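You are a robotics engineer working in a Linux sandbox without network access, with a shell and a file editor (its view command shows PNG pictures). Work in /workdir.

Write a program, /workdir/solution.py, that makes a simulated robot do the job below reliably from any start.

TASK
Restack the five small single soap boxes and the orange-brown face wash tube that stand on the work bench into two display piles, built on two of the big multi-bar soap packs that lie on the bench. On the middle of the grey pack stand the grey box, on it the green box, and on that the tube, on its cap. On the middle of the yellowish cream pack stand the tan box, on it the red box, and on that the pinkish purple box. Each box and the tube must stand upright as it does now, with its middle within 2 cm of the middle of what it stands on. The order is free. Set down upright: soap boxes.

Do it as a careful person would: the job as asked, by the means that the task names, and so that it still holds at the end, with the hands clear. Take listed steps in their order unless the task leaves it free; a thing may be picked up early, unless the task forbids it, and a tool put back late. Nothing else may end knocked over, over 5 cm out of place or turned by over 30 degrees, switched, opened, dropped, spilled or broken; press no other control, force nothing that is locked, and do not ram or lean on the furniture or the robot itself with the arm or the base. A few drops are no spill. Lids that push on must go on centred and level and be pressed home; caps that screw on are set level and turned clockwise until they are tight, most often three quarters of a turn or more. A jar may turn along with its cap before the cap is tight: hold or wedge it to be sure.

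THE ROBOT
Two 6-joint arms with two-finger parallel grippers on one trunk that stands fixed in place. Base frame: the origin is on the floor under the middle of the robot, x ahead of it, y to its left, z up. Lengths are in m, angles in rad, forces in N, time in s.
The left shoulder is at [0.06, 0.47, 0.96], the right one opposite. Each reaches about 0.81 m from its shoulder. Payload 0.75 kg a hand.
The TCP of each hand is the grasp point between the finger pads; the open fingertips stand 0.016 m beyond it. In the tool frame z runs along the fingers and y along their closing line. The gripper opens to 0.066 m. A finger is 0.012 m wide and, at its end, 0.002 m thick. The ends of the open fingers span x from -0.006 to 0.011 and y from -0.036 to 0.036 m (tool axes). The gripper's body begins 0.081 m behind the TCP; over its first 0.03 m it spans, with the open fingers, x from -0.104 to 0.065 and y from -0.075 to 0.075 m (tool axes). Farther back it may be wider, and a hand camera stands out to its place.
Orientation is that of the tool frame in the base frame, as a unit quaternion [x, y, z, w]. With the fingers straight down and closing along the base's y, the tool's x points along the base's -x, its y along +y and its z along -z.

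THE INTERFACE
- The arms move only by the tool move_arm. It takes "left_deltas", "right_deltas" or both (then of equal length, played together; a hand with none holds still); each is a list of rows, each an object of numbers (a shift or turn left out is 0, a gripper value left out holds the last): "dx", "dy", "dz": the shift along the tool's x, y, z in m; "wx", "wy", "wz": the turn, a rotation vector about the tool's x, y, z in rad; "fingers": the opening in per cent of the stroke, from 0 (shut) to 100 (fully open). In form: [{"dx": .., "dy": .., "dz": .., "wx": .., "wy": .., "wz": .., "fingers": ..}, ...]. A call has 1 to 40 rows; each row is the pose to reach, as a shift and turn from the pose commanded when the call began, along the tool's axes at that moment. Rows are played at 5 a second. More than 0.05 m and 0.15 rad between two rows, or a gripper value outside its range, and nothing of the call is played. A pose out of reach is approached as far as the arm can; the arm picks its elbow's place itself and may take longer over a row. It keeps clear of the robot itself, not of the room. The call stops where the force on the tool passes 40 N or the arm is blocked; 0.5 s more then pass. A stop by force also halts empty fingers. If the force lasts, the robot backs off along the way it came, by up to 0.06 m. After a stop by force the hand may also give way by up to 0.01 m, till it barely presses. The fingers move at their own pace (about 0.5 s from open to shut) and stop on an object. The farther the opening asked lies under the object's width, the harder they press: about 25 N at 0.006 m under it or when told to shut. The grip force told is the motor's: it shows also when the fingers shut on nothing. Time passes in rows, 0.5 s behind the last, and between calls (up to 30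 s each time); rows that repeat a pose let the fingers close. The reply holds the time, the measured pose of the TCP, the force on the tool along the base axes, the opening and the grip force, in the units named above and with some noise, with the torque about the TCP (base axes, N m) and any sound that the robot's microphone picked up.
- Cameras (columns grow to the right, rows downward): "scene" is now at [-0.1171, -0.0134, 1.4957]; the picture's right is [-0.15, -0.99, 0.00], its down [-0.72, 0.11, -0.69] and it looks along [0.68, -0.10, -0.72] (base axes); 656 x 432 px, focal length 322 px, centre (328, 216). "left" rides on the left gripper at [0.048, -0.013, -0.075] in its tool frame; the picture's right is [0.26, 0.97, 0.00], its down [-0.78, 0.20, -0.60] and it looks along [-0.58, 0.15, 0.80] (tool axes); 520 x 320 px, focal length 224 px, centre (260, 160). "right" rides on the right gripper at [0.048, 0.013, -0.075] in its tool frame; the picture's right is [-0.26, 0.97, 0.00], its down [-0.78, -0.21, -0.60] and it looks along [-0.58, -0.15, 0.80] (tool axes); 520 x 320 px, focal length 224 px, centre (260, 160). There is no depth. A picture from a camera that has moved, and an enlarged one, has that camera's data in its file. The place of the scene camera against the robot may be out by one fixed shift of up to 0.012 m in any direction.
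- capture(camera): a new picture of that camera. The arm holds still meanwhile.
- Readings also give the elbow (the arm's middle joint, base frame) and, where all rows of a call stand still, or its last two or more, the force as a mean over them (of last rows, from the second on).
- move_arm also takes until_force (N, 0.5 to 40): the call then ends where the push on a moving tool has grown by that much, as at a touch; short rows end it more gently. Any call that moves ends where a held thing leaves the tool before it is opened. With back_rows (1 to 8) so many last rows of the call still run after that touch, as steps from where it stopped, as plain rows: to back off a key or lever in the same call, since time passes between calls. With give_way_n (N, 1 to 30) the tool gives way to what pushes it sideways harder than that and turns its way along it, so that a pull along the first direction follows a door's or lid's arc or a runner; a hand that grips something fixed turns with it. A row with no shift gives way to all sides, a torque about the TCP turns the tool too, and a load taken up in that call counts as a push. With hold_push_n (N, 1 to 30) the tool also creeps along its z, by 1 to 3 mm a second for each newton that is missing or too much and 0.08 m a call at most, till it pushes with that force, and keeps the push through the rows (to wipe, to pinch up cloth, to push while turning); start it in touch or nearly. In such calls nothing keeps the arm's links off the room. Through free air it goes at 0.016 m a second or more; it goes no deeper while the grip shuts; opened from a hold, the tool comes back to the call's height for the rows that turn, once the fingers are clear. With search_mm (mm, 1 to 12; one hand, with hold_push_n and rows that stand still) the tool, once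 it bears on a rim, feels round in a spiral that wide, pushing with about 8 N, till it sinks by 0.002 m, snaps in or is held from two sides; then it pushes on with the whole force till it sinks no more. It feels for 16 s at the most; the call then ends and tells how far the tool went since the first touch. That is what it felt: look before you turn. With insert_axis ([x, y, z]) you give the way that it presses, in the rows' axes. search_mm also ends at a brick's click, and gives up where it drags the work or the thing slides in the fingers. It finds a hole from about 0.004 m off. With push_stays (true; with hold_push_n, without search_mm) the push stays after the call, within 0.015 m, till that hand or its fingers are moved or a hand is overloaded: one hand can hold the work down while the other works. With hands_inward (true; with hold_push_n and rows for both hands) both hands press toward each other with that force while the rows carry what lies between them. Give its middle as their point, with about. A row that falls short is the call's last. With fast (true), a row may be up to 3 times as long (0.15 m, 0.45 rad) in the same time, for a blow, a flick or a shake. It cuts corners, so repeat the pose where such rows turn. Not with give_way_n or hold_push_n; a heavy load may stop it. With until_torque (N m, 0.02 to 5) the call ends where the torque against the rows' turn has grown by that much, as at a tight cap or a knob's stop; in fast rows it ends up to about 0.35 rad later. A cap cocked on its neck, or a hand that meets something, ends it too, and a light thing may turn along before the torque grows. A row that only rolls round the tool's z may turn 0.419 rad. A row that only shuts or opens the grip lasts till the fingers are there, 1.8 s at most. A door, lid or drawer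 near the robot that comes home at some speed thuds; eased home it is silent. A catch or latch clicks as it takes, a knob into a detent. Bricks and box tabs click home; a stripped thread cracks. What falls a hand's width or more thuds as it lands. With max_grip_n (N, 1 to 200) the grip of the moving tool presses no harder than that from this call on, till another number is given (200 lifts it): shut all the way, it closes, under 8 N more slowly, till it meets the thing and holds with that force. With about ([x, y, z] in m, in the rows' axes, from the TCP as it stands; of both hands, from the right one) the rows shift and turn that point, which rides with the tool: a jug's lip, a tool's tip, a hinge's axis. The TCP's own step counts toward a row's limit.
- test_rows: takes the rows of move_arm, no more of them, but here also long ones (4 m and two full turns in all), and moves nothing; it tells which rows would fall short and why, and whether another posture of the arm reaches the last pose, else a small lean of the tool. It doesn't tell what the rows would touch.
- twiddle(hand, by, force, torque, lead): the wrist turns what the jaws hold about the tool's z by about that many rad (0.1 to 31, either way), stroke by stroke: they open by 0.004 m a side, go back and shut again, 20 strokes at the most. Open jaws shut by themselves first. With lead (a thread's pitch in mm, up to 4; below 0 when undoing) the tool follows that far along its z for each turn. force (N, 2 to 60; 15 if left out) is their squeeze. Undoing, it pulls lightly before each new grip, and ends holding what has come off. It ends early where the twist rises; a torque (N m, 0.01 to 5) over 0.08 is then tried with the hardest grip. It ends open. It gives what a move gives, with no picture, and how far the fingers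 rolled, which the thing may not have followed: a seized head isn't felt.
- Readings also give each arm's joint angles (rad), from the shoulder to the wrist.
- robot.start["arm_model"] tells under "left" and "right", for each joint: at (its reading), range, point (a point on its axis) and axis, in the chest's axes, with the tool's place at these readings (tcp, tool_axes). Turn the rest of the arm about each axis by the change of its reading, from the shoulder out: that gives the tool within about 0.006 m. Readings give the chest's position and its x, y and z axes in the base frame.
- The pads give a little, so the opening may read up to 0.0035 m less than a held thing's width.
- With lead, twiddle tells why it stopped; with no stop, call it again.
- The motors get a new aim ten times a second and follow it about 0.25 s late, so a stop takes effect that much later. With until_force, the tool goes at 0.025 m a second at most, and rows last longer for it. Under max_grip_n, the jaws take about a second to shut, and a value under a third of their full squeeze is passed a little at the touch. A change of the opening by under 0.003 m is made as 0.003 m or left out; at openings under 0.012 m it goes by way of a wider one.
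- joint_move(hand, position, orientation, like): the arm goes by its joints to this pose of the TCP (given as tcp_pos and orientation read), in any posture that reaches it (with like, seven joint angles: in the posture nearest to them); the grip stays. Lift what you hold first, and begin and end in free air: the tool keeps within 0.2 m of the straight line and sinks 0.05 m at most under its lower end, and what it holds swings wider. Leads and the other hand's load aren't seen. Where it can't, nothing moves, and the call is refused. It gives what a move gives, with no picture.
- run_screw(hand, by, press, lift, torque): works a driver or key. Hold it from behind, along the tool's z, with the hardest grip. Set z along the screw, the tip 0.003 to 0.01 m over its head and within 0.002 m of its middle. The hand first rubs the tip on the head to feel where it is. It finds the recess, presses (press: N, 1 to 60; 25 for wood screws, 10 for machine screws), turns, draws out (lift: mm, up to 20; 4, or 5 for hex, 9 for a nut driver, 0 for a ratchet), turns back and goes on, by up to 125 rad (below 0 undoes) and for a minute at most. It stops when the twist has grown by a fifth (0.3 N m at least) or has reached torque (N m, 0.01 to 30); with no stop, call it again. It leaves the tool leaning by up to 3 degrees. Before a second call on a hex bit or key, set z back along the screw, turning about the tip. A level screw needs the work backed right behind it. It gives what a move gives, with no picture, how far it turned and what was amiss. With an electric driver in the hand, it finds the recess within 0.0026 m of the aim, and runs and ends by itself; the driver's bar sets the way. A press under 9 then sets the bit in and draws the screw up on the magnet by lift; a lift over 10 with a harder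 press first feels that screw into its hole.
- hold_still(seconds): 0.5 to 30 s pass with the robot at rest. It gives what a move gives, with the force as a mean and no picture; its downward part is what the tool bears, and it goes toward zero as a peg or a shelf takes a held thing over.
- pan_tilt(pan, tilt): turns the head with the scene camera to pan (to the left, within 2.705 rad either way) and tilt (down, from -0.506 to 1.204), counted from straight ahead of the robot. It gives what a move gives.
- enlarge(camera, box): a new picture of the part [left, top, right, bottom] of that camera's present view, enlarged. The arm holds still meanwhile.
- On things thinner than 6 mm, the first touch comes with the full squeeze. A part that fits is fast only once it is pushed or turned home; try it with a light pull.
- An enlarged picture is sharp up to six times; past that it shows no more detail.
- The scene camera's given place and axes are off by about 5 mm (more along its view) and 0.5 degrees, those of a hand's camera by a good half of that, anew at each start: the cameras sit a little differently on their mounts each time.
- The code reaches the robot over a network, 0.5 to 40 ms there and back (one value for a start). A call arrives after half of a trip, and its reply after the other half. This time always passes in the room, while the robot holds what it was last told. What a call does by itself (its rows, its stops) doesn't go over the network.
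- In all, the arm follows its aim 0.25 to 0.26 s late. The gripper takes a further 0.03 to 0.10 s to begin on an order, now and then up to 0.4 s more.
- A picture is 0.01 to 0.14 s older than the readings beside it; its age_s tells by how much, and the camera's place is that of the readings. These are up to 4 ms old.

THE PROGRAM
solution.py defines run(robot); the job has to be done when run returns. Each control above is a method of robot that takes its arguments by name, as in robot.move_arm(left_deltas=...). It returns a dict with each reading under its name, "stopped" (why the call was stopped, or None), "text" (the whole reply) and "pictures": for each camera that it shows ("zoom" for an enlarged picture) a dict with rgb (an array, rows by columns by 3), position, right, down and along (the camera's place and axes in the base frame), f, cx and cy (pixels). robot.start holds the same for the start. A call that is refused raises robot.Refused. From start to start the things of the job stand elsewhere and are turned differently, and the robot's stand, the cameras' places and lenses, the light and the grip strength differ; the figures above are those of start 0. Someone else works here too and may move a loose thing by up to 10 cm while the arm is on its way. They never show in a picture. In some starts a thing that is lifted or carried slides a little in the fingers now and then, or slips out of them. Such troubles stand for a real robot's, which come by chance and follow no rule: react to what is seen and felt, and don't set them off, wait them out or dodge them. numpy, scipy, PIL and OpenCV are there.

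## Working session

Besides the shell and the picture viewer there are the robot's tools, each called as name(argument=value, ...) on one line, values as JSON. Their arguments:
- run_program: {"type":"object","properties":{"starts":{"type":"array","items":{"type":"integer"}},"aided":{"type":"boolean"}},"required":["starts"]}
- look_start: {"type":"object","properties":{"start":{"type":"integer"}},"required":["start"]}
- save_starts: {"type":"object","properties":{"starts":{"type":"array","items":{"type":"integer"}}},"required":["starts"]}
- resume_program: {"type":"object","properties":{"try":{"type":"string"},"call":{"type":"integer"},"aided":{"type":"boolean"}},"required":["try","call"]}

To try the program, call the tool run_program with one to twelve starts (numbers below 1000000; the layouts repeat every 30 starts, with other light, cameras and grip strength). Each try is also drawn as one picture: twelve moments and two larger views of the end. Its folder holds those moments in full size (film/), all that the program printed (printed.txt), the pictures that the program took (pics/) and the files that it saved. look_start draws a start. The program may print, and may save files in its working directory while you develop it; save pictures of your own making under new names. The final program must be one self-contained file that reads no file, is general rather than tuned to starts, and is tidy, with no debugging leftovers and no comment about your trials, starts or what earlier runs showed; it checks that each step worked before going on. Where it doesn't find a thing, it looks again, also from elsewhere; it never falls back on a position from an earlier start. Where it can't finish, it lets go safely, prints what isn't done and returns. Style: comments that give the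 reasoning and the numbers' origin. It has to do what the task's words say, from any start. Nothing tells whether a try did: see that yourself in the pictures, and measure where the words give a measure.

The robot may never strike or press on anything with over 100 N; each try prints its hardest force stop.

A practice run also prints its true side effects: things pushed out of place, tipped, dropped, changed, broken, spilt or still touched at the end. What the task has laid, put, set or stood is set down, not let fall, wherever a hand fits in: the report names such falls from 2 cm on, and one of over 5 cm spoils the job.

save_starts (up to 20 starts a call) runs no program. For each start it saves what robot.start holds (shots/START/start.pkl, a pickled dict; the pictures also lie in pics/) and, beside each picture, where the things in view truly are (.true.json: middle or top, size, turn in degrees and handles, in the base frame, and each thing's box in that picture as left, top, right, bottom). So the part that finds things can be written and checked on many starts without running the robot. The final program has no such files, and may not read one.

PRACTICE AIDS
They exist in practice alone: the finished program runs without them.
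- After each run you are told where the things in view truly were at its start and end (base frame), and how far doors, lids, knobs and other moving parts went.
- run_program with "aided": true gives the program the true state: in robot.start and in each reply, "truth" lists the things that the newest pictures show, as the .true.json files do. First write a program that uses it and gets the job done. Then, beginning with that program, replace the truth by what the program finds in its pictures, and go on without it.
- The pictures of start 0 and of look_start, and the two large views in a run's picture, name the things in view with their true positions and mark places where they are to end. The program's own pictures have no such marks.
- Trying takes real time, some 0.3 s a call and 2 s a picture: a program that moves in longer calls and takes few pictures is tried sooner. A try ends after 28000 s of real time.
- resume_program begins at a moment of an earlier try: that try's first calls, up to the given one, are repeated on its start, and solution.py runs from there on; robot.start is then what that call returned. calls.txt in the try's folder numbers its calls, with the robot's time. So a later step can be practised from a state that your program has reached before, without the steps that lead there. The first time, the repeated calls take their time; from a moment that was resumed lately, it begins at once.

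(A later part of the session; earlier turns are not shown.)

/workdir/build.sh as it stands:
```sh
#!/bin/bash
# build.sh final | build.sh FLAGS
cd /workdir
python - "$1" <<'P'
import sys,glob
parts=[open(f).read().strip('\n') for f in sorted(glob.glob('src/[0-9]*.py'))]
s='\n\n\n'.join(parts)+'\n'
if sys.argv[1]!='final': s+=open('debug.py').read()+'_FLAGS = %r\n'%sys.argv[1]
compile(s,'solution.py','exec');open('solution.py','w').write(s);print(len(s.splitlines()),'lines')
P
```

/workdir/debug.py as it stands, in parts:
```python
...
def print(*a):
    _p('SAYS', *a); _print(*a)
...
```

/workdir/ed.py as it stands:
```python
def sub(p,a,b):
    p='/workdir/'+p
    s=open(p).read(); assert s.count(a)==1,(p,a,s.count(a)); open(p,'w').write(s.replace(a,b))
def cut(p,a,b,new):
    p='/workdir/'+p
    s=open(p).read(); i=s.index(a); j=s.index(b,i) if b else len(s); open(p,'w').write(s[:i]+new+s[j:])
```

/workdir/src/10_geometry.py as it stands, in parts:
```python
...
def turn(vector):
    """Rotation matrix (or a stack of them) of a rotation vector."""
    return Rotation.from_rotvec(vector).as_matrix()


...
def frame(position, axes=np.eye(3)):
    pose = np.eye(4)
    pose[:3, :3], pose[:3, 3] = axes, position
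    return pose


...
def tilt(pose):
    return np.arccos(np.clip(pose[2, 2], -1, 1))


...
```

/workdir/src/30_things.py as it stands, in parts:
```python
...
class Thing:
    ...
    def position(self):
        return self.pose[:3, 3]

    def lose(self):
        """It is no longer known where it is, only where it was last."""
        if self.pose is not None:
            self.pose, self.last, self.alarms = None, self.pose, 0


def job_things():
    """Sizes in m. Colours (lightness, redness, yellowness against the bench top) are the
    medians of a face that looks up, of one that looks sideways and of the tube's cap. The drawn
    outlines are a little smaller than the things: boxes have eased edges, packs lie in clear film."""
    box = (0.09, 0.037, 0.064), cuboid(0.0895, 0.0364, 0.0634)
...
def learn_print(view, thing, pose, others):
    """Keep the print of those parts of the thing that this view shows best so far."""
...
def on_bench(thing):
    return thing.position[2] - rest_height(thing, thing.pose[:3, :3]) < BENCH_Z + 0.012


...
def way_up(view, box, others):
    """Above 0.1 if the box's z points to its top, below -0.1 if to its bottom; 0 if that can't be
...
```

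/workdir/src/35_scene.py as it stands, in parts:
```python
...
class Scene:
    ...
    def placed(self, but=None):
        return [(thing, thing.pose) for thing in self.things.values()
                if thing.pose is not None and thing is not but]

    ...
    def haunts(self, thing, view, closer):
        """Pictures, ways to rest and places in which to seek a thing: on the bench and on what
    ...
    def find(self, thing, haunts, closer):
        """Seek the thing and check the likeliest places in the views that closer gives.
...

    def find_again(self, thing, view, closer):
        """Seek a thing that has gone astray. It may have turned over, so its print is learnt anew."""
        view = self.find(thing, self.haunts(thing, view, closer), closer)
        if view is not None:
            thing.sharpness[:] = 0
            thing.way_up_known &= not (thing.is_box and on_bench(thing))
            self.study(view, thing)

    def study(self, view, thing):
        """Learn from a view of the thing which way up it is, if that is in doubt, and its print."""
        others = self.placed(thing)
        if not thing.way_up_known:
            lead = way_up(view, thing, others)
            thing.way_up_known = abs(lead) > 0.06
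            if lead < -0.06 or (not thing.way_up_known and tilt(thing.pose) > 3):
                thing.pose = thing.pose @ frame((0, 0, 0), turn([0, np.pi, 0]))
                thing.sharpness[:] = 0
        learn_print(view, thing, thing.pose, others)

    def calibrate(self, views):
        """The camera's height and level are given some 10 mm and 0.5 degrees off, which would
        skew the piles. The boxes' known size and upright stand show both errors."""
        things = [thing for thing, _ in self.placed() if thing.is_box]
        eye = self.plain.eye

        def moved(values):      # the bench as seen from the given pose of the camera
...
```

```bash
cd /workdir && cat src/70_job.py; cat debug.py; cat tt.sh
```

```text
# ---------------------------------------------------------------- the job

PILES = (("grey pack", "grey box", "green box", "tube"), ("cream pack", "tan box", "red box", "purple box"))
CENTRED = 0.012     # of the 2 cm allowed; the rest is left for the error of seeing it
Plan = namedtuple("Plan", "cost hand thing grasp opening stands stand")


def rests_on(thing, support):
    """The thing's distance from the support's middle if it is on top of it, else None."""
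    if thing is support or thing.pose is None or support.pose is None:
        return None
    foot = thing.position[2] - rest_height(thing, thing.pose[:3, :3])
    top = support.position[2] + rest_height(support, -support.pose[:3, :3])
    off = np.linalg.norm((thing.position - support.position)[:2])
    return off if abs(foot - top) < 0.012 and off < 0.075 else None


def stands_on(thing, support):
    off = rests_on(thing, support)
    return off is not None and off < CENTRED and tilt(thing.pose) < 0.1


def dearer(plan, cost):
    return plan._replace(cost=plan.cost + cost)


def cheapest(plans):
    return min(plans, key=lambda plan: plan.cost)


class Job:
    def __init__(self, robot):
        self.scene = Scene(robot, [Arm(robot, side) for side in ("left", "right")])
        self.hands = [Hand(arm, self.scene) for arm in self.scene.arms]
        self.piles = [[self.scene.things[name] for name in pile] for pile in PILES]
        self.mishaps = Trouble, robot.Refused, ValueError, cv2.error    # the last two from useless pictures
        self.setbacks = 0       # troubles since the last move that worked
        self.tried = []         # the plans begun since then
        self.moves = Counter()  # how often each thing has been moved

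    def resting_on(self, support):
        return [thing for thing, _ in self.scene.placed() if rests_on(thing, support) is not None]

    def open_steps(self):
        """(level, thing, support) for the lowest thing of each pile that isn't in its place."""
        steps = [next(((level, thing, support) for level, (support, thing) in enumerate(zip(pile, pile[1:]))
                       if not stands_on(thing, support)), None) for pile in self.piles]
        return [step for step in steps if step]

    def pile_stands(self, thing, support, above=0.0):
        """Poses on or above the support's middle, and their costs: a box is steadiest in line with a box."""
        yaws = np.arange(48) * np.pi / 24
        middle = support.position + UP * ((support.size[2] + thing.size[2]) / 2 + above)
        stands = nudge(frame(middle, support.pose[:3, :3]), slide(np.c_[0 * yaws, 0 * yaws, yaws]))
        return stands, np.abs(np.sin(yaws)) * (thing.is_box and support.is_box)

    def bench_stands(self, thing, rests=(np.eye(3),), claimed=()):
        """Poses on bare parts of the bench, out of the way of the piles and of the claimed balls,
        and their costs."""
        scene = self.scene
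        places = grid(np.arange(0.28, 0.62, 0.03), np.arange(-0.56, 0.57, 0.04), [BENCH_Z + 0.01])
        room = np.minimum(scene.look_up(distance_transform_edt(scene.on_bench) * CELL, places),
                          scene.look_up(scene.clutter, places))
        for other, where in scene.obstacles(thing):
            room = np.minimum(room, distance_to(other, where, places) - 0.03 * other.is_pack)
        cost = 30 * np.maximum(0.11 - room, 0) + 3 * np.linalg.norm((places - thing.position)[:, :2], axis=1)
        for points, radii in claimed:
            apart = points - places[:, None]
            apart[..., 2] = np.maximum(apart[..., 2] - thing.size[2], 0)
            cost += 60 * np.maximum(0.07 - (np.linalg.norm(apart, axis=2) - radii).min(1), 0)
        cost[room < 0.065] = np.inf
        chosen = peaks(-cost, places, 14 // len(rests), 0.055)
        yaws = np.arange(12) * np.pi / 6
        stands = [frame((*places[index, :2], BENCH_Z + rest_height(thing, rest)), turn(yaw * UP) @ rest)
                  for index in chosen for rest in rests for yaw in yaws]
        return np.reshape(stands, (-1, 4, 4)), np.repeat(cost[chosen], len(rests) * len(yaws))

    def plan(self, thing, stands, hands, without=None):
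        """The least awkward way to bring the thing from where it is to one of the stands,
        supposing that without were out of the way."""
        others = [pair for pair in self.scene.obstacles(thing) if pair[0] is not without]
        grasps, best = grasps_of(thing), Plan(np.inf, None, thing, None, None, stands, None)
        for hand in hands:
            take = hand.planner.costs(thing, thing.pose[None], grasps, others)[0] + grasps[2]
            for tried in self.tried:        # what has just failed is not done the same way again
                if tried.hand is hand and tried.thing is thing:
                    take += 3 * (np.linalg.norm(grasps[0] - tried.grasp, axis=(1, 2)) < 0.5)
            usable = np.flatnonzero(np.isfinite(take))
            leave = hand.planner.costs(thing, stands[0], [column[usable] for column in grasps], others, True)
            total = take[usable] + leave + stands[1][:, None]
            if total.min(initial=np.inf) < best.cost:
                row, column = np.unravel_index(total.argmin(), total.shape)
                best = Plan(total.min(), hand, thing, grasps[0][usable[column]], grasps[1][usable[column]],
                            stands, stands[0][row])
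        return best

    def by_way_of(self, thing, stopovers, goals):
        """A move to one of the stopovers, with the cost of taking the thing on to the goals included."""
        grasps, others = grasps_of(thing), self.scene.obstacles(thing)
        onward = np.full(len(stopovers[0]), np.inf)
        for hand in self.hands:
            leave = hand.planner.costs(thing, goals[0], grasps, others, True) + goals[1][:, None] + grasps[2]
            leave = leave.min(0, initial=np.inf)
            usable = np.flatnonzero(leave < leave.min() + 12)
            take = hand.planner.costs(thing, stopovers[0], [column[usable] for column in grasps], others)
            onward = np.minimum(onward, (take + leave[usable]).min(1, initial=np.inf))
        return self.plan(thing, (stopovers[0], stopovers[1] + onward), self.hands)

    def claims(self, but):
        """Balls over the room that the hands will need to take up the boxes that are still to be piled."""
        claimed = []
        for pack, *things in self.piles:
            for level, thing in enumerate(things):
                loose = thing.is_box and thing is not but and thing.pose is not None and on_bench(thing)
                if loose and pack.pose is not None:
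                    plan = self.plan(thing, self.pile_stands(thing, pack, level * thing.size[2]), self.hands, but)
                    if np.isfinite(plan.cost):
                        poses = [pose @ plan.grasp @ frame((0, 0, -back))
                                 for pose in (thing.pose, plan.stand) for back in (0, BACK)]
                        _, points, radii = plan.hand.arm.body(np.array(poses), STROKE)
                        claimed.append((points.reshape(-1, 3), np.tile(radii, len(poses))))
        return claimed

    def aside(self, thing):
        """A move that stands the thing on the bench, or first what lies on it. A hand turns a
        thing by a quarter at most, so a box that lies flat or upside down is stood on end first,
        and a tube whose cap points the wrong way is laid down the other way round."""
        for other in self.resting_on(thing):
            return self.aside(other)
        stands = self.bench_stands(thing, claimed=self.claims(thing))
        plan = self.plan(thing, stands, self.hands)
        return plan if np.isfinite(plan.cost) else self.by_way_of(thing, self.bench_stands(thing, thing.rests[1]), stands)

    def next_move(self, thing, support):
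        """Straight to the pile if that is easy; else by way of the bench, with a new grasp;
        else whatever is in the way is set aside. Each extra move costs, the more so if repeated."""
        for other in self.resting_on(thing) + self.resting_on(support):
            if other is not thing:
                return self.aside(other)
        goals = self.pile_stands(thing, support)
        plans = [self.plan(thing, goals, self.hands)]
        if plans[0].cost > 7:
            upright = tilt(thing.pose) < 0.3
            plan = self.by_way_of(thing, self.bench_stands(thing), goals) if upright else self.aside(thing)
            plans.append(dearer(plan, 3 + 2 * self.moves[thing]))
        for other, where in self.scene.placed(thing):
            least = cheapest(plans).cost
            if least > 12 and on_bench(other) and not other.is_pack and np.linalg.norm(where[:3, 3] - thing.position) < 0.25:
                freed = self.plan(thing, goals, self.hands, other).cost + 5 + 4 * self.moves[other]
                if freed < least:
                    plans.append(dearer(self.aside(other), freed))
        return cheapest(plans)

    def fetch(self, steps):
        """Take up the thing that is best moved next. Low levels go first, so that the arms
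        need not pass tall piles, and the tube, which topples easily, comes last."""
        plans = []
        for _, thing, support in sorted(steps, key=lambda step: (step[1].is_tube, step[0])):
            enough = plans and plans[0].cost < (np.inf if thing.is_tube else 5)
            if thing.pose is not None and support.pose is not None and not enough:
                plans.append(dearer(self.next_move(thing, support), 4 * len(plans)))
        if not plans or not np.isfinite(cheapest(plans).cost):
            raise Trouble("nothing that is left can be found and reached")
        plan = cheapest(plans)
        hand, thing = plan.hand, plan.thing
        try:
            heading = heading_of(thing.pose @ plan.grasp)
            if not any(hand.look_at(thing, heading + swing, lean) for swing, lean in ((0, 0.4), (0.6, 0.7), (-0.6, 0.7))):
                hand.looks = 0
                raise Trouble(f"the hand's camera does not show the {thing.name} in its place")
            better = self.plan(thing, plan.stands, [hand])      # that look has cleared up the clutter
            plan = better if np.isfinite(better.cost) else plan
        finally:
            self.tried.append(plan)
        hand.pick(thing, plan.grasp, plan.opening)
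        self.moves[thing] += 1
        return plan

    def deliver(self, hand, stands):
        """Set the load down on the best of the stands for the way it now sits in the fingers."""
        thing = hand.load
        for _ in range(4):
            grasp = np.linalg.inv(hand.held)[None], np.array([hand.arm.width + 0.022]), np.zeros(1)
            costs = hand.planner.costs(thing, stands[0], grasp, self.scene.obstacles(thing), True)[:, 0] + stands[1]
            if not np.isfinite(costs).any():
                raise Awkward(f"the {thing.name} can't be set down there as it is held")
            stand = stands[0][costs.argmin()]
            if hand.carry(stand):
                self.scene.check_near(stand[:3, 3], NEAR, thing)
                return hand.put(stand)
        raise Trouble(f"the {thing.name} keeps sliding")

    def unload(self, hand):
        """A load left over from trouble goes on to its pile if it can, else to the bench.
        If that has failed too, it is over a bare place by now, and is set down by touch."""
        thing = hand.load
        if self.setbacks > 4:
            return hand.abandon()
        hand.check_load()
        self.scene.refresh(thing)
        for _, due, support in self.open_steps():
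            free = support.pose is not None and self.resting_on(support) in ([], [thing])
            if due is thing and free and self.setbacks < 3:
                with suppress(Awkward):
                    return self.deliver(hand, self.pile_stands(thing, support))
        for rests in thing.rests:
            with suppress(Awkward):
                return self.deliver(hand, self.bench_stands(thing, rests))
        hand.abandon()

    def step(self):
        """One move of one thing. True if there was nothing left to do."""
        for hand in self.hands:
            hand.withdraw()
            if hand.load is not None:
                self.unload(hand)
                hand.withdraw()
        if self.scene.filled is None:
            self.scene.first_survey()
        self.scene.refresh()
        if not self.open_steps():
            return True
        for hand in self.hands:
            hand.true_up()
            for thing in self.scene.missing():
                with suppress(Trouble):
                    hand.seek(thing)
            hand.withdraw()
        if self.open_steps():
            plan = self.fetch(self.open_steps())
            self.deliver(plan.hand, plan.stands)
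        return False

    def give_up(self):
        for hand in self.hands:
            with suppress(*self.mishaps):
                if hand.load is not None and hand.arm.width >= EMPTY:
                    hand.abandon()
                hand.withdraw()
        for pile in self.piles:
            for support, thing in zip(pile, pile[1:]):
                if not stands_on(thing, support):
                    print(f"Not done: the {thing.name} is not seen to stand on the {support.name}.")

    def run(self):
        for hand in self.hands:
            hand.arm.anchor()
            hand.arm.straight(hand.home, 0.03, learn=False)
        self.scene.aim_head()
        for _ in range(40):     # six moves do it if nothing is in the way and nothing slips
            try:
                if self.step():
                    print("Both piles stand.")
                    return
                self.setbacks, self.tried = 0, []
            except self.mishaps as trouble:
                print(f"Trouble: {trouble}.")
                self.setbacks += 1
                if self.setbacks > 6:
                    break
        self.give_up()


def run(robot):
    Job(robot).run()


# ======== practice-only instrumentation ========
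import pickle as _pk, time as _tm, traceback as _tb
_run = run
cv2.setNumThreads(1)
_TRUE={'dusty rose soap pack':'grey pack','dusty lemon soap pack':'cream pack','menthol soap box':'grey box','aloe soap box':'green box','clay face wash tube':'tube','shea soap box':'tan box','tulsi soap box':'red box','honey soap box':'purple box'}
np.set_printoptions(suppress=True, linewidth=200, precision=1)
class _Rec:
    def __init__(s, robot):
        s.r, s.start, s.Refused, s.log, s.truth, s.t, s.n, s.npic = robot, robot.start, robot.Refused, [], {}, 0, 0, 0
    def __getattr__(s, k):
        def f(**kw):
            r = getattr(s.r, k)(**kw); s.n += 1; s.t = r.get('t', s.t)
            if r.get('pictures'): s.npic += 1
            for t in r.get('truth', []) or []:
                if t['name'] in _TRUE and r.get('pictures'):
                    n = _TRUE[t['name']]; old = s.truth.get(n); s.truth[n] = t
                    if old and n not in _G.get('busy', ()) and np.abs(np.subtract(old['centre'], t['centre'])).max() > 0.0025:
                        _p('!! truth: %s moved %s -> %s yaw %s->%s tilt %s' % (n, old['centre'], t['centre'], old['yaw'], t['yaw'], t['tilt']))
            d = {a: v for a, v in r.items() if a not in ('text',)}
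            if d.get('pictures'):
                d['pictures'] = {c: dict(p, rgb=cv2.imencode('.jpg', np.ascontiguousarray(p['rgb']), [1, 95])[1]) for c, p in d['pictures'].items()}
            s.log.append((k, kw, d))
            if r.get('stopped'): _p('!! stopped', r['stopped'])
            return r
        return f
_G = {}
_OUT = []
def _p(*a):
    line = ' '.join(map(str, ('%3d %5.1f' % (_G['R'].n, _G['R'].t),) + a)); _OUT.append(line)
    open('trace.txt', 'w').write('\n'.join(_OUT) + '\n')
_print = print
def print(*a):
    _p('SAYS', *a); _print(*a)
def _f(d): return '[%.1f %.1f %.1f|%.1f %.1f %.1f]' % (*(d[:3] * 1e3), *np.degrees(d[3:]))
def _tr(th):
    t = _G['R'].truth.get(th.name)
    if t is None or th.pose is None: return ''
    return 'err %s tilt %s/%.1f' % ((th.position - t['centre']) * 1e3 - _G.get('off', 0), t['tilt'], np.degrees(tilt(th.pose)))
def _wrap(cls, name, before, after):
    o = getattr(cls, name) if isinstance(cls, type) else cls[name]
    def f(*a, **k):
        b = before(*a, **k) if before else None
        try: r = o(*a, **k)
        except Trouble as e:
            _p('TROUBLE in', name, e, _G.get('ag')); raise
        if after: after(b, r, *a, **k)
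        return r
    if isinstance(cls, type): setattr(cls, name, f)
    else: cls[name] = f
def _ev(b, r, view, thing, *a):
    _G.update(ag='b%.2f a%.0f' % (r[0], r[1] * 1e4)); _G.setdefault('all', {})[thing.name] = '%s%.2f/%.0f' % (thing.name[:4] + thing.name[-1], r[0], r[1] * 1e4)
_wrap(globals(), 'evidence', None, _ev)
def _surveyed(b, r, s):
    T = _G['R'].truth; E = [(t.position - T[n]['centre']) * 1e3 for n, t in s.things.items() if n in T and t.pose is not None]
    if E: _G['off'] = np.mean(E, 0) * [1, 1, 0]
    _p('survey', {n: None if t.pose is None else np.round(t.position[:2], 3).tolist() for n, t in s.things.items()}, _G.get('off'))
_wrap(Scene, 'first_survey', None, _surveyed)
_wrap(Scene, 'still_there', None, lambda b, r, s, th: (r < 0.6 or 'v' in _FLAGS) and _p('  still', th.name, _G['ag'], _tr(th)))
_wrap(Hand, 'sight', lambda s, *a, **k: (_G.update(all={}), s.arm.pose)[1], lambda b, r, s, th, *a, **k: _p('  sight' if r else '  MISS', th.name, _f(difference(b, s.arm.pose)), *_G['all'].values(), *(('dq', np.degrees(s.arm.errors[:6]), s.arm.errors[6:] * 1e3) if k.get('wide') else ())))
_wrap(Hand, 'check_load', lambda s: (_G.update(ag=''), s.held)[1], lambda b, r, s, *a, **k: _p('  load', _f(difference(b, s.held, np.zeros(3))), _G['ag'], 'w%.1f' % (s.arm.width * 1e3), _tr(s.load)))
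_wrap(Hand, 'watch_load', lambda s, *a: s.arm.pose @ s.held, lambda b, r, s, *a: _p('  watch', _f(difference(b, s.load.pose)), _G['ag'], _tr(s.load), s.load.position * 1e3))
_wrap(Hand, 'pick', lambda s, th, g, o: (_G.update(busy=[th.name]), _p('PICK', s.arm.side, th.name, 'lean %.0f' % np.degrees(np.arccos(-(th.pose @ g)[2, 2])), 'head %.0f' % np.degrees(np.arctan2(-(th.pose @ g)[0, 1], (th.pose @ g)[1, 1])), g[:3, 3] * 1e3, o)), None)
_wrap(Hand, 'put', lambda s, st, *a: _p('PUT', st[:3, 3] * 1e3), None)
_wrap(Hand, 'let_go', lambda s: _p('  letgo', _f(difference(s.load.pose, s.arm.pose @ s.held))), lambda b, r, s: (_G['R'].truth.pop(_G['busy'][0], None) if _G.get('busy') else 0, _G.update(busy=[])))
_wrap(Job, 'next_move', None, lambda b, r, s, th, su: _p('plan', th.name, '->', r.thing.name, '%.1f' % r.cost, len(r.stands[0])))
_wrap(Scene, 'find_again', None, lambda b, r, s, th, *a: _p('  find', th.name, '%.2f' % th.score, _tr(th), _G['R'].truth.get(th.name, {}).get('centre'), _G['R'].truth.get(th.name, {}).get('tilt')))
_wrap(Arm, 'follow', None, lambda b, r, s, poses, learn=True: 'm' in _FLAGS and _p('    move', len(poses), 'miss', _f(difference(poses[-1], s.pose)), 'sag', s.sag * 1e3, 'play', s.play * 1e3, '' if learn else 'CONTACT'))
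_CASES = []
def _case(name):
    def before(view, thing, *a):
        a = [[(o.name, w) for o, w in x] if isinstance(x, list) else x for x in a]
        _CASES.append((name, _G['R'].n, view.pose.copy(), view.white, view.balls, thing.name, thing.print.astype(np.float16), thing.sharpness.astype(np.float16), a))
    _wrap(globals(), name, before, None)
for _n in ('track', 'track_in_hand'): _case(_n)
_step = Job.step
def _dropping(job):
    if 'd' in _FLAGS and job.scene.filled is None:
        job.scene.first_survey()
        for h in job.hands: h.true_up(); h.withdraw()
        rng = np.random.default_rng(int(abs(job.scene.things['tube'].position[0]) * 1e6))
        for name in _DROPS:
          try:
            th = job.scene.things[name]; st = job.bench_stands(th); st = st[0], st[1] + 10 * np.abs(np.abs(st[0][:, 1, 3]) - 0.35)
            plan = job.plan(th, st, job.hands); h = plan.hand; _G['R'].truth.pop(name, None)
            if h is None: continue
            h.look_at(th, heading_of(th.pose @ plan.grasp)); h.pick(th, plan.grasp, plan.opening); h.carry(plan.stand)
            best = None
            for yaw in rng.permutation(12) * np.pi / 6:
              for spin in np.array([[1.0, 0, 0], [-1.0, 0, 0]] + [[0, 1, 0], [0, -1, 0]] * th.is_tube) * (0.75 if th.is_box else 0.5):
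                stand = nudge(plan.stand, np.r_[0, 0, 0, 0, 0, yaw]); P = nudge(stand, np.r_[0, 0, 0, stand[:3, :3] @ spin]); P[2, 3] = BENCH_Z + rest_height(th, P[:3, :3]) + 0.012
                goal = P @ np.linalg.inv(h.held); st, pts, rad = h.arm.body(np.array([goal, shifted(goal, 0.04 * UP), goal @ frame((0, 0, -BACK))]), STROKE)
                if best is None and st.max() < 0.8 and h.planner.gaps(pts, rad, job.scene.placed(th))[0].min() > 0.006 and h.planner.route(h.arm.pose, shifted(goal, 0.04 * UP), th, h.held) is not None: best = goal
            if best is None: h.put(plan.stand)
            else:
                h.arm.follow(h.route(shifted(best, 0.04 * UP))); h.arm.straight(best); h.arm.grip(STROKE); h.load = None
                h.arm.straight(h.arm.pose @ frame((0, 0, -0.09))); job.scene.robot.hold_still(seconds=1.0)
            _G.update(busy=[]); _p('DROPPED', name); th.pose = shifted(plan.stand, 0 * UP)
            h.withdraw(); job.scene.refresh()
          except Trouble as e: _p('drop trouble', e); h.withdraw(); job.scene.refresh()
    return _step(job)
Job.step = _dropping
_DROPS = ('tan box', 'grey box', 'tube')
def run(robot):
    R = _G['R'] = _Rec(robot); t0 = _tm.time()
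    try: _run(R)
    except Exception: print(_tb.format_exc())
    _p('real %.0f s, cpu %.0f s, pictures %d, mem %d' % (_tm.time() - t0, _tm.process_time(), R.npic, __import__('resource').getrusage(0).ru_maxrss / 1024))
    if _G['R'].truth: _p('END', {n: (t['centre'], t['tilt']) for n, t in R.truth.items()})
    _pk.dump(_CASES, open('cases.pkl', 'wb'))
    _pk.dump((R.log, {k: v for k, v in robot.start.items() if k != 'pictures'}), open('log.pkl', 'wb'))
#!/bin/bash
# tt.sh RUN [from] [to] : short trace
awk -v a=${2:-0} -v b=${3:-99999} '$1>=a && $1<=b' /workdir/runs/$1/trace.txt | grep -v "TROUBLE in \(follow\|pick\|put\|check_load\)" | sed 's/ dq .*//; s/(the readings.*//; s/stopped in row//' | cut -c1-${W:-150} | if [ -z "$2" ]; then grep -v "  load\|  watch\|  sight\|letgo\|END\|survey\|a0 err"; else cat; fi
```

```bash
cd /workdir && cat ed.py && cat t10.py && cat t12.py && cat t36.py
```

```text
def sub(p,a,b):
    p='/workdir/'+p
    s=open(p).read(); assert s.count(a)==1,(p,a,s.count(a)); open(p,'w').write(s.replace(a,b))
def cut(p,a,b,new):
    p='/workdir/'+p
    s=open(p).read(); i=s.index(a); j=s.index(b,i) if b else len(s); open(p,'w').write(s[:i]+new+s[j:])
# survey against stored pictures: zooms are cut from the stored close-ups
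from lib import *
import time,sys
CAM=pickle.load(open('cam2.pkl','rb'));np.set_printoptions(suppress=True,linewidth=200,precision=1)
class Fake:
    def __init__(s,L): s.L=L
    def pan_tilt(s,**k):pass
    def hold_still(s,**k):pass
    def capture(s,**k):return s.L[2][1]
    def enlarge(s,camera,box):
        c=s.L[2][1]['pictures']['scene'];k=656/(box[2]-box[0]);o=dict(c,f=c['f']*k,cx=(c['cx']-box[0])*k,cy=(c['cy']-box[1])*k)
        out=np.zeros((432,656,3),np.uint8)
        for p in [c]+[r['pictures']['zoom'] for t,r,_ in s.L if t=='tile' or (t.startswith('obj') and k>3)]:
            a=o['f']/p['f'];M=np.array([[a,0,o['cx']-.5-a*(p['cx']-.5)],[0,a,o['cy']-.5-a*(p['cy']-.5)]])
            cv2.warpAffine(p['rgb'],M,(656,432),out,cv2.INTER_CUBIC,cv2.BORDER_TRANSPARENT)
        return {'pictures':{'zoom':dict(o,rgb=out)}}
if __name__=='__main__':
  ims=[];SC={}
  for s in range(12):
    L=load(s);TR={t['name']:t for t in L[2][1]['truth']};S=Scene(Fake(L),[]);t0=time.time();S.aim_head();S.first_survey()
    C=CAM[s]@np.linalg.inv(S.plain.pose)
    E=np.array([(C@t.pose-tframe(TR[TRUE[n]]))[:3,3]*1e3 if t.pose is not None else [999]*3 for n,t in S.things.items()])
    print(s,'score',np.round([t.score for t in S.things.values()],2).tolist(),'err z',E[:,2].mean().round(1),'tilt %.2f'%np.degrees(tilt(C)),'max',np.abs(E-E.mean(0)).max().round(1),np.round(S.walls,2).tolist(),'%.0fs'%(time.time()-t0))
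    h=(S.clutter<0).sum(2);im=np.dstack([np.clip(h*20,0,255),S.on_bench*60+150*np.any([distance_to(t,p,CELLS[:,:,2])<0 for t,p in S.placed()],0),S.was_bare*80]).astype(np.uint8)[::-1,::-1];ims.append(im.copy())
  mont(ims,'pics/a.png',4,2.5)
# offline planning on all layouts
from t10 import *
from tr import truth,start
import os,sys
def clutter(s):
    f=f'pics/clut{s}.pkl'
    if not os.path.exists(f):
        S=Scene(Fake(load(s)),[]);S.aim_head();S.first_survey();pickle.dump((S.clutter.astype(np.float32),S.on_bench,S.walls,S.plain.pose),open(f,'wb'))
    return pickle.load(open(f,'rb'))
class R:
    Refused=KeyError
def world(s):
    r=R();r.start=start(s);J=Job(r);S=J.scene;T=truth(s)
    S.clutter,S.on_bench,S.walls,p=clutter(min(s,11));S.plain=R();S.plain.eye=p[:3,3]
    for n,t in S.things.items(): t.pose=tframe(T[TRUE[n]])
    if s>11:
        S.clutter=S.clutter*0+1;S.walls=(-.72,.7);S.on_bench=((MAP_X[:,None]>min(t.position[0] for t in S.things.values())-.05)&(np.abs(MAP_Y)<.7)).astype(np.uint8)
    return J
def simulate(J):
    S=J.scene;out=[]
    for h in J.hands:
        h.true_up=lambda:0;h.cur=h.home;h.arm.width=.037
        def look(th,hd,ln=.4,h=h):
            V=h.planner.viewpoint(th.position,hd,.4,.11,th);h.bad='' if h.planner.route(h.home,V) is not None else 'A';h.cur=V;return True
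        def pick(th,g,o,h=h):
            if h.planner.route(h.cur,th.pose@g@frame((0,0,-BACK))) is None: h.bad+='B'
        h.look_at=look;h.pick=pick
    for k in range(14):
        st=J.open_steps()
        if not st: return out
        try: p=J.fetch(st)
        except Trouble as e: return out+[str(e)]
        h,th=p.hand,p.thing;c=h.planner.costs(th,p.stands[0],(p.grasp[None],np.array([p.opening]),0),S.placed(th),True)[:,0]+p.stands[1];stand=p.stands[0][c.argmin()]
        H0=th.pose@p.grasp;H1=stand@p.grasp
        if h.planner.route(frame(LIFT*UP)@H0,frame(HOVER*UP)@H1,th,np.linalg.inv(p.grasp)) is None: h.bad+='C'
        th.pose=stand;J.tried=[]
        if h.planner.route(H1@frame((0,0,-BACK)),h.home) is None: h.bad+='D'
        out.append('%s %s%s%3d %4.1f%s'%(th.name[:4],h.arm.side[0],'>' if len(p.stands[0])==48 else '_',np.degrees(np.arcsin(-H0[2,0])),p.cost,h.bad))
    return out+['LOOP']
if __name__=='__main__':
  for s in (map(int,sys.argv[1:]) if sys.argv[1:] else range(30)):
    t0=time.time();print('%2d'%s,'|'.join(simulate(world(s))),'%.0fs'%(time.time()-t0))
# re-find tests: every logged head search (find lines) replayed with the present code
from rs import *
import sys,time,os
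jobs=[]
for run in sorted(os.listdir('runs')):
    if run[:3]<'014' or not os.path.exists(f'runs/{run}/trace.txt'): continue
    seen=set()
    for l in open(f'runs/{run}/trace.txt'):
        m=re.match(r' *(\d+) +[\d.]+ +find (tube|\w+ \w+) .*(\[[^\[]*\]) (\d+)$',l)
        if m and (m.group(2),m.group(3)) not in seen: seen.add((m.group(2),m.group(3)));jobs.append((run,int(m.group(1)),m.group(2)))
runs=sorted({j[0] for j in jobs})[int(sys.argv[1])::2]
orig=recognise;ALL=[]
def recognise(*a):
    r=orig(*a);ALL.append(r);return r
import lib;lib.recognise=recognise
for run in runs:
    S,R,L=scene_of(run);P0={k:(t.pose,t.print.copy(),t.sharpness.copy()) for k,t in S.things.items()}
    for _,n,name in [j for j in jobs if j[0]==run]:
        if L[n-1][0]!='enlarge' or (len(sys.argv)>2 and name!=sys.argv[2]): continue
        for k,t in S.things.items(): t.pose,t.print,t.sharpness=P0[k][0],P0[k][1].copy(),P0[k][2].copy()
        T=goto(S,R,L,n);th=S.things[name];th.pose=frame(T[name]['centre']);th.lose()
        for k,t in S.things.items():
            if T[k]['tilt']>3: t.lose()
        th.way_up_known=True
        ALL.clear();t0=time.time();S.find_again(th,S.overview(),S.close_up);c=T[name]['centre']+S.off
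        near=[r for r in ALL if np.linalg.norm(r[1][:3,3]-c)<.008];far=[r[0] for r in ALL if np.linalg.norm(r[1][:3,3]-c)>.008]
        print(run,n,name,'tilt',T[name]['tilt'],'true %.2f'%max([r[0] for r in near],default=0),'false %.2f'%max(far,default=0),None if th.pose is None else ((th.position-c)*1e3).round(1).tolist(),'' if th.pose is None else '%.0f'%np.degrees(tilt(th.pose)),'%.0fs'%(time.time()-t0),'' if th.pose is None else th.pose[:3,2].round(1).tolist(),th.way_up_known,flush=True)
```

```bash
cd /workdir && export OMP_NUM_THREADS=1 OPENBLAS_NUM_THREADS=1 && cp -r src src_016 && python - <<'P'
from ed import *
sub('src/35_scene.py','''        """Seek a thing that has gone astray. It may have turned over, so its print is learnt anew."""
        view = self.find(thing, self.haunts(thing, view, closer), closer)
        if view is not None:
            thing.sharpness[:] = 0
            thing.way_up_known &= not (thing.is_box and on_bench(thing))
            self.study(view, thing)
''','''        """Seek a thing that has gone astray. It may have turned, so its print is learnt anew.
        A box that has fallen, rather than been shifted, may even be upside down."""
        view = self.find(thing, self.haunts(thing, view, closer), closer)
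        if view is not None:
            thing.sharpness[:] = 0
            fell = thing.last is not None and thing.last[2, 3] - thing.position[2] > 0.02
            if thing.is_box and (fell or 0.3 < tilt(thing.pose) < 2.8):
                thing.way_up_known = False
            self.study(view, thing)
''')
P
grep -n "def study" -A 12 src/35_scene.py; grep -n "def recognise" -A 16 src/30_things.py
```

```text
171:    def study(self, view, thing):
172-        """Learn from a view of the thing which way up it is, if that is in doubt, and its print."""
173-        others = self.placed(thing)
174-        if not thing.way_up_known:
175-            lead = way_up(view, thing, others)
176-            thing.way_up_known = abs(lead) > 0.06
177-            if lead < -0.06 or (not thing.way_up_known and tilt(thing.pose) > 3):
178-                thing.pose = thing.pose @ frame((0, 0, 0), turn([0, np.pi, 0]))
179-                thing.sharpness[:] = 0
180-        learn_print(view, thing, thing.pose, others)
181-
182-    def calibrate(self, views):
183-        """The camera's height and level are given some 10 mm and 0.5 degrees off, which would
397:def recognise(view, thing, pose, others):
398-    """The score and the exact pose of a thing that a wider picture suggests at pose. Its outline
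399-    fits several ways round; the print that fits best adds to the score, while faces that were
400-    never seen count neither for nor against."""
401-    scale, free = view.scale(pose[:3, 3]), unhidden(view, pose, others)
402-    pose = home_in(view, thing, pose, others, scale, [(0.008, 0.002, 0.12, 0.04)])[1]
403-    halves = [(0, 0, 0), (0, 0, np.pi)] + [(np.pi, 0, 0), (0, np.pi, 0)] * thing.is_box
404-    results = []
405-    for half in halves if thing.sharpness.any() else halves[:1]:
406-        way = settle_on_level(view, thing, pose @ frame((0, 0, 0), turn(half)), others)
407-        (match,), (area,) = print_score(view, thing, way, way[None], 1, free)
408-        score = home_in(view, thing, way, others, scale, [(0, 0.0007, 0, 1)])[0]
409-        results.append((score + (match - 0.3) * area / (area + 3e-3), way))
410-    return max(results, key=lambda result: result[0])
411-
412-
413-def track_in_hand(view, thing, hand, held, others):
```

```bash
cd /workdir && export OMP_NUM_THREADS=1 OPENBLAS_NUM_THREADS=1 && python - <<'P'
from ed import *
cut('src/35_scene.py','    def find_again(','    def calibrate(','''    def find_again(self, thing, view, closer):
        """Seek a thing that has gone astray. It may have turned, so its print is learnt anew."""
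        view = self.find(thing, self.haunts(thing, view, closer), closer)
        if view is None:
            return
        thing.sharpness[:] = 0
        if thing.is_box:
            # A box that was only shifted is still upright; of one that fell, its label has to tell.
            if tilt(thing.pose) > 3:
                thing.turn_over()
            last = thing.pose if thing.last is None else thing.last
            thing.way_up_known &= max(tilt(last), tilt(thing.pose)) < 0.3 and last[2, 3] < thing.position[2] + 0.02
        self.study(view, thing)

    def study(self, view, thing):
        """Learn from a view of the thing which way up it is, if that is in doubt, and its print."""
        others = self.placed(thing)
        if not thing.way_up_known:
            lead = way_up(view, thing, others)
            thing.way_up_known = abs(lead) > 0.06
            if lead < -0.06:
                thing.turn_over()
        learn_print(view, thing, thing.pose, others)

''')
sub('src/30_things.py','''            self.pose, self.last, self.alarms = None, self.pose, 0
''','''            self.pose, self.last, self.alarms = None, self.pose, 0

    def turn_over(self):
        """Its top is what was taken for its bottom."""
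        self.pose = self.pose @ frame((0, 0, 0), turn([0, np.pi, 0]))
        self.sharpness[:] = 0
''')
P
cat lib.py | head -20; ./build.sh xd; (python t10.py > a.txt 2>&1 &) ; python t12.py > b.txt 2>&1; cat a.txt b.txt
```

```text
import glob,pickle
for _f in sorted(glob.glob('/workdir/src/[0-9]*.py')): exec(compile(open(_f).read(),_f,'exec'))
from mont import mont
def load(s,run='004'): return pickle.load(open(f'/workdir/runs/{run}_start{s}/log.pkl','rb'))
def tframe(t): return frame(t['centre'],turn([0,0,np.radians(t['yaw'])]))
def draw(view,shape,T,img,col=(0,255,0)):
    P,D,_=shape.edges(T,view.eye,0.002)
    for u,v in view.project(apply(T,P)):
        if 0<=u<img.shape[1]-1 and 0<=v<img.shape[0]-1: img[int(round(v)),int(round(u))]=col
    return img
TRUE={'grey pack':'dusty rose soap pack','cream pack':'dusty lemon soap pack','grey box':'menthol soap box','green box':'aloe soap box','tube':'clay face wash tube','tan box':'shea soap box','red box':'tulsi soap box','purple box':'honey soap box'}
def mosaic(pics):
    x0=[int(round(pics[0]['cx']-p['cx'])) for p in pics]
    rgb=np.zeros((pics[0]['rgb'].shape[0],x0[-1]+656,3),np.uint8)
    for p,x in zip(pics,x0): rgb[:,x:x+656]=p['rgb']
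    return dict(pics[0],rgb=rgb)
def logof(run):
    L,st=pickle.load(open(f'/workdir/runs/{run}/log.pkl','rb'))
    for k,kw,d in L:
        for c,p in (d.get('pictures') or {}).items(): p['rgb']=cv2.imdecode(p['rgb'],1)
2041 lines
0 score [1.4, 1.28, 1.3, 1.17, 1.2, 1.24, 1.13, 1.24] err z -0.4 tilt 0.04 max 0.4 [-0.86, 0.67] 8s
1 score [1.48, 1.32, 1.34, 1.21, 1.28, 1.05, 1.16, 1.27] err z 0.5 tilt 0.12 max 1.0 [-0.73, 0.79] 8s
2 score [1.44, 1.1, 1.21, 1.23, 1.18, 1.05, 0.98, 1.1] err z 0.3 tilt 0.13 max 0.6 [-0.83, 0.69] 8s
3 score [1.49, 1.32, 1.37, 1.3, 1.24, 1.1, 1.19, 1.25] err z -0.1 tilt 0.07 max 0.8 [-0.73, 0.79] 7s
4 score [1.48, 1.12, 1.32, 1.24, 1.32, 1.25, 1.17, 1.3] err z 0.3 tilt 0.14 max 0.9 [-0.83, 0.69] 8s
5 score [1.46, 1.28, 1.25, 1.32, 1.22, 1.16, 1.22, 1.29] err z -1.0 tilt 0.22 max 1.4 [-0.83, 0.7] 8s
6 score [1.46, 1.32, 1.22, 1.07, 1.04, 1.12, 1.24, 1.37] err z -0.3 tilt 0.11 max 0.6 [-0.83, 0.71] 8s
7 score [1.42, 1.27, 1.3, 1.19, 1.2, 1.04, 1.03, 1.36] err z 0.4 tilt 0.10 max 0.8 [-0.82, 0.72] 8s
8 score [1.49, 1.27, 1.26, 1.23, 1.35, 0.93, 1.12, 1.19] err z -0.7 tilt 0.08 max 0.9 [-0.88, 0.64] 8s
9 score [1.46, 1.34, 1.41, 1.31, 1.42, 1.2, 1.11, 1.3] err z 1.0 tilt 0.08 max 0.7 [-0.77, 0.75] 9s
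10 score [1.39, 1.2, 1.25, 1.22, 1.25, 1.08, 1.19, 1.32] err z -0.6 tilt 0.19 max 0.5 [-0.69, 0.84] 9s
11 score [1.48, 1.27, 1.38, 1.37, 1.04, 1.1, 1.19, 1.21] err z 0.3 tilt 0.11 max 0.9 [-0.78, 0.74] 8s
 0 tan  r> 22  2.4|red  r> 29  3.4|purp r> 45  1.1|grey l> 29  9.1|gree l> 37  2.0|tube l> 67  4.2 18s
 1 grey l> 45  1.7|tan  r> 22  1.8|gree l> 29  2.4|red  r> 22  3.8|purp r> 37  0.7|tube l> 67  2.2 4s
 2 tan  r> 37  2.3|grey l> 15  8.8|gree l> 15  0.8|red  r_ 15  3.1|red  r> 45  0.8|purp r_  7  8.3|purp r> 52  1.2|tube l> 59 23.1 32s
 3 grey l> 45  1.9|gree l> 52  0.9|tan  r_ 15  4.8|tan  r> 59  3.5|red  r> 59  5.1|purp r_ 22 28.3|purp r> 67  7.2|tube l> 67  3.0 18s
 4 grey l> 52  3.2|tan  r> 22  2.1|gree l> 52  1.2|red  r> 45  5.8|purp r> 45  1.0|tube l_  7  6.7|tube l> 75  1.2 7s
 5 grey r> 37  1.9|tan  r> 15  1.4|gree r> 59  5.0|red  r> 15  1.2|purp r> 37  0.6|tube l> 82  1.8 8s
 6 grey l> 22  2.4|tan  l> 52  4.6|gree l> 29  1.4|red  r> 45  1.0|purp r> 52  0.8|tube l> 75  1.1 6s
 7 grey r> 45  5.3|tan  r> 22  1.6|gree l> 52  1.5|red  r> 29  0.5|purp r> 37  0.7|tube l> 75  1.1 7s
 8 grey l> 45  4.8|tan  r> 45  2.2|red  r> 52  1.5|purp r> 52  2.3|gree l_ 15  4.2|gree l> 52  2.7|tube l> 82  4.5 18s
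 9 grey l> 22  3.0|tan  r> 22  1.6|gree l> 52  1.2|red  r> 29  0.5|purp r> 29  9.9|tube l> 59  3.0 12s
10 grey l> 15  1.4|tan  r> 37  2.9|gree l> 45  0.9|red  r> 52  1.0|purp r_  7  9.3|purp r> 52  0.8|tube l> 75  1.1 17s
11 grey l> 22  1.9|tan  r> 45  4.0|gree l> 37  0.7|red  r> 52  2.4|purp r> 59 15.9|tube l> 74  1.1 12s
12 grey l> 15  2.3|tan  r> 52  1.6|gree l> 37  0.8|red  r> 52  1.0|purp r> 52  1.6|tube l> 75  1.0 5s
13 grey l> 52  1.5|tan  l> 59  3.6|gree l> 37  1.2|red  r> 59  4.4|purp r> 59  6.4|tube l> 75  1.1 4s
14 grey l> 29  2.2|gree l> 52  0.5|red  r_ 15  3.1|tan  r> 22  9.9|red  r> 29  0.6|purp r> 37  0.6|tube l> 67  1.8 24s
15 grey l> 37  2.3|tan  r> 15  1.6|gree l> 45  0.9|red  r> 15  1.2|purp r> 29  1.8|tube l> 75  1.2 7s
16 grey l> 45  5.8|tan  r> 22  1.6|gree l> 52  0.9|red  r> 29  0.4|purp r> 37  0.6|tube l> 75  1.0 7s
17 tan  r> 45  1.8|red  r> 45  1.4|purp r> 52  2.9|tube l_ 52  4.4|grey l> 59  5.5|gree l> 59  7.1|tube l> 82  8.2 35s
18 grey l> 37  1.8|tan  l> 52  3.0|gree l> 37  0.7|red  r> 45  3.0|purp r> 52  1.7|tube l> 67  2.3 5s
19 grey l> 15  1.6|tan  r> 37  2.0|gree l> 22  1.3|red  r> 45  2.9|purp r> 52  1.7|tube l> 75  1.1 5s
20 grey l> 37  5.9|gree l> 52  1.0|tan  r_ 15  3.1|tan  r> 52  1.8|red  r> 52  1.1|purp r> 52  2.2|tube l> 82  1.5 19s
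21 grey l> 15  1.8|gree l> 29  1.9|tan  r_ 15  3.3|tan  r> 52  1.8|red  r> 52  1.8|purp r> 52  3.0|tube l> 59  3.3 16s
22 grey l> 52  1.6|tan  l> 59  4.6|gree l> 45  1.0|red  r> 59  9.1|purp r> 67 11.0|tube l> 59  3.1 10s
23 grey l> 15  3.8|tan  r> 15  1.4|gree l> 29  0.7|red  r> 15  7.4|purp r> 37  0.7|tube l> 75  1.1 9s
24 grey l> 45  2.1|tan  r> 22  4.5|gree l> 37  4.6|red  r> 29  0.5|purp r> 37  0.9|tube l> 82  1.4 4s
25 grey l> 15  1.4|tan  l> 52  1.8|gree l> 15  0.4|red  r> 52  2.6|purp r> 52  2.5|tube l> 75  1.1 7s
26 grey l> 45  1.9|tan  r> 29  3.6|red  r> 22  2.0|purp r> 37  0.9|gree l_  7  7.9|gree l> 52  0.9|tube l> 67  2.5 11s
27 grey l> 37  4.5|tan  r> 37  2.0|red  r> 45  0.8|purp r> 52  1.0|gree l> 37  6.5|tube l> 75  1.3 4s
28 grey l> 15  2.4|tan  l> 52  2.4|gree l> 15  0.3|red  r> 37  6.3|purp r> 52  2.4|tube l> 52  2.6 6s
29 grey l> 52  1.6|tan  r> 29  1.6|gree l> 45  1.2|red  r> 37  1.1|purp r> 45  1.0|tube l> 75  1.1 5s
```

```bash
cd /workdir && ./build.sh x
```

```text
2041 lines
```

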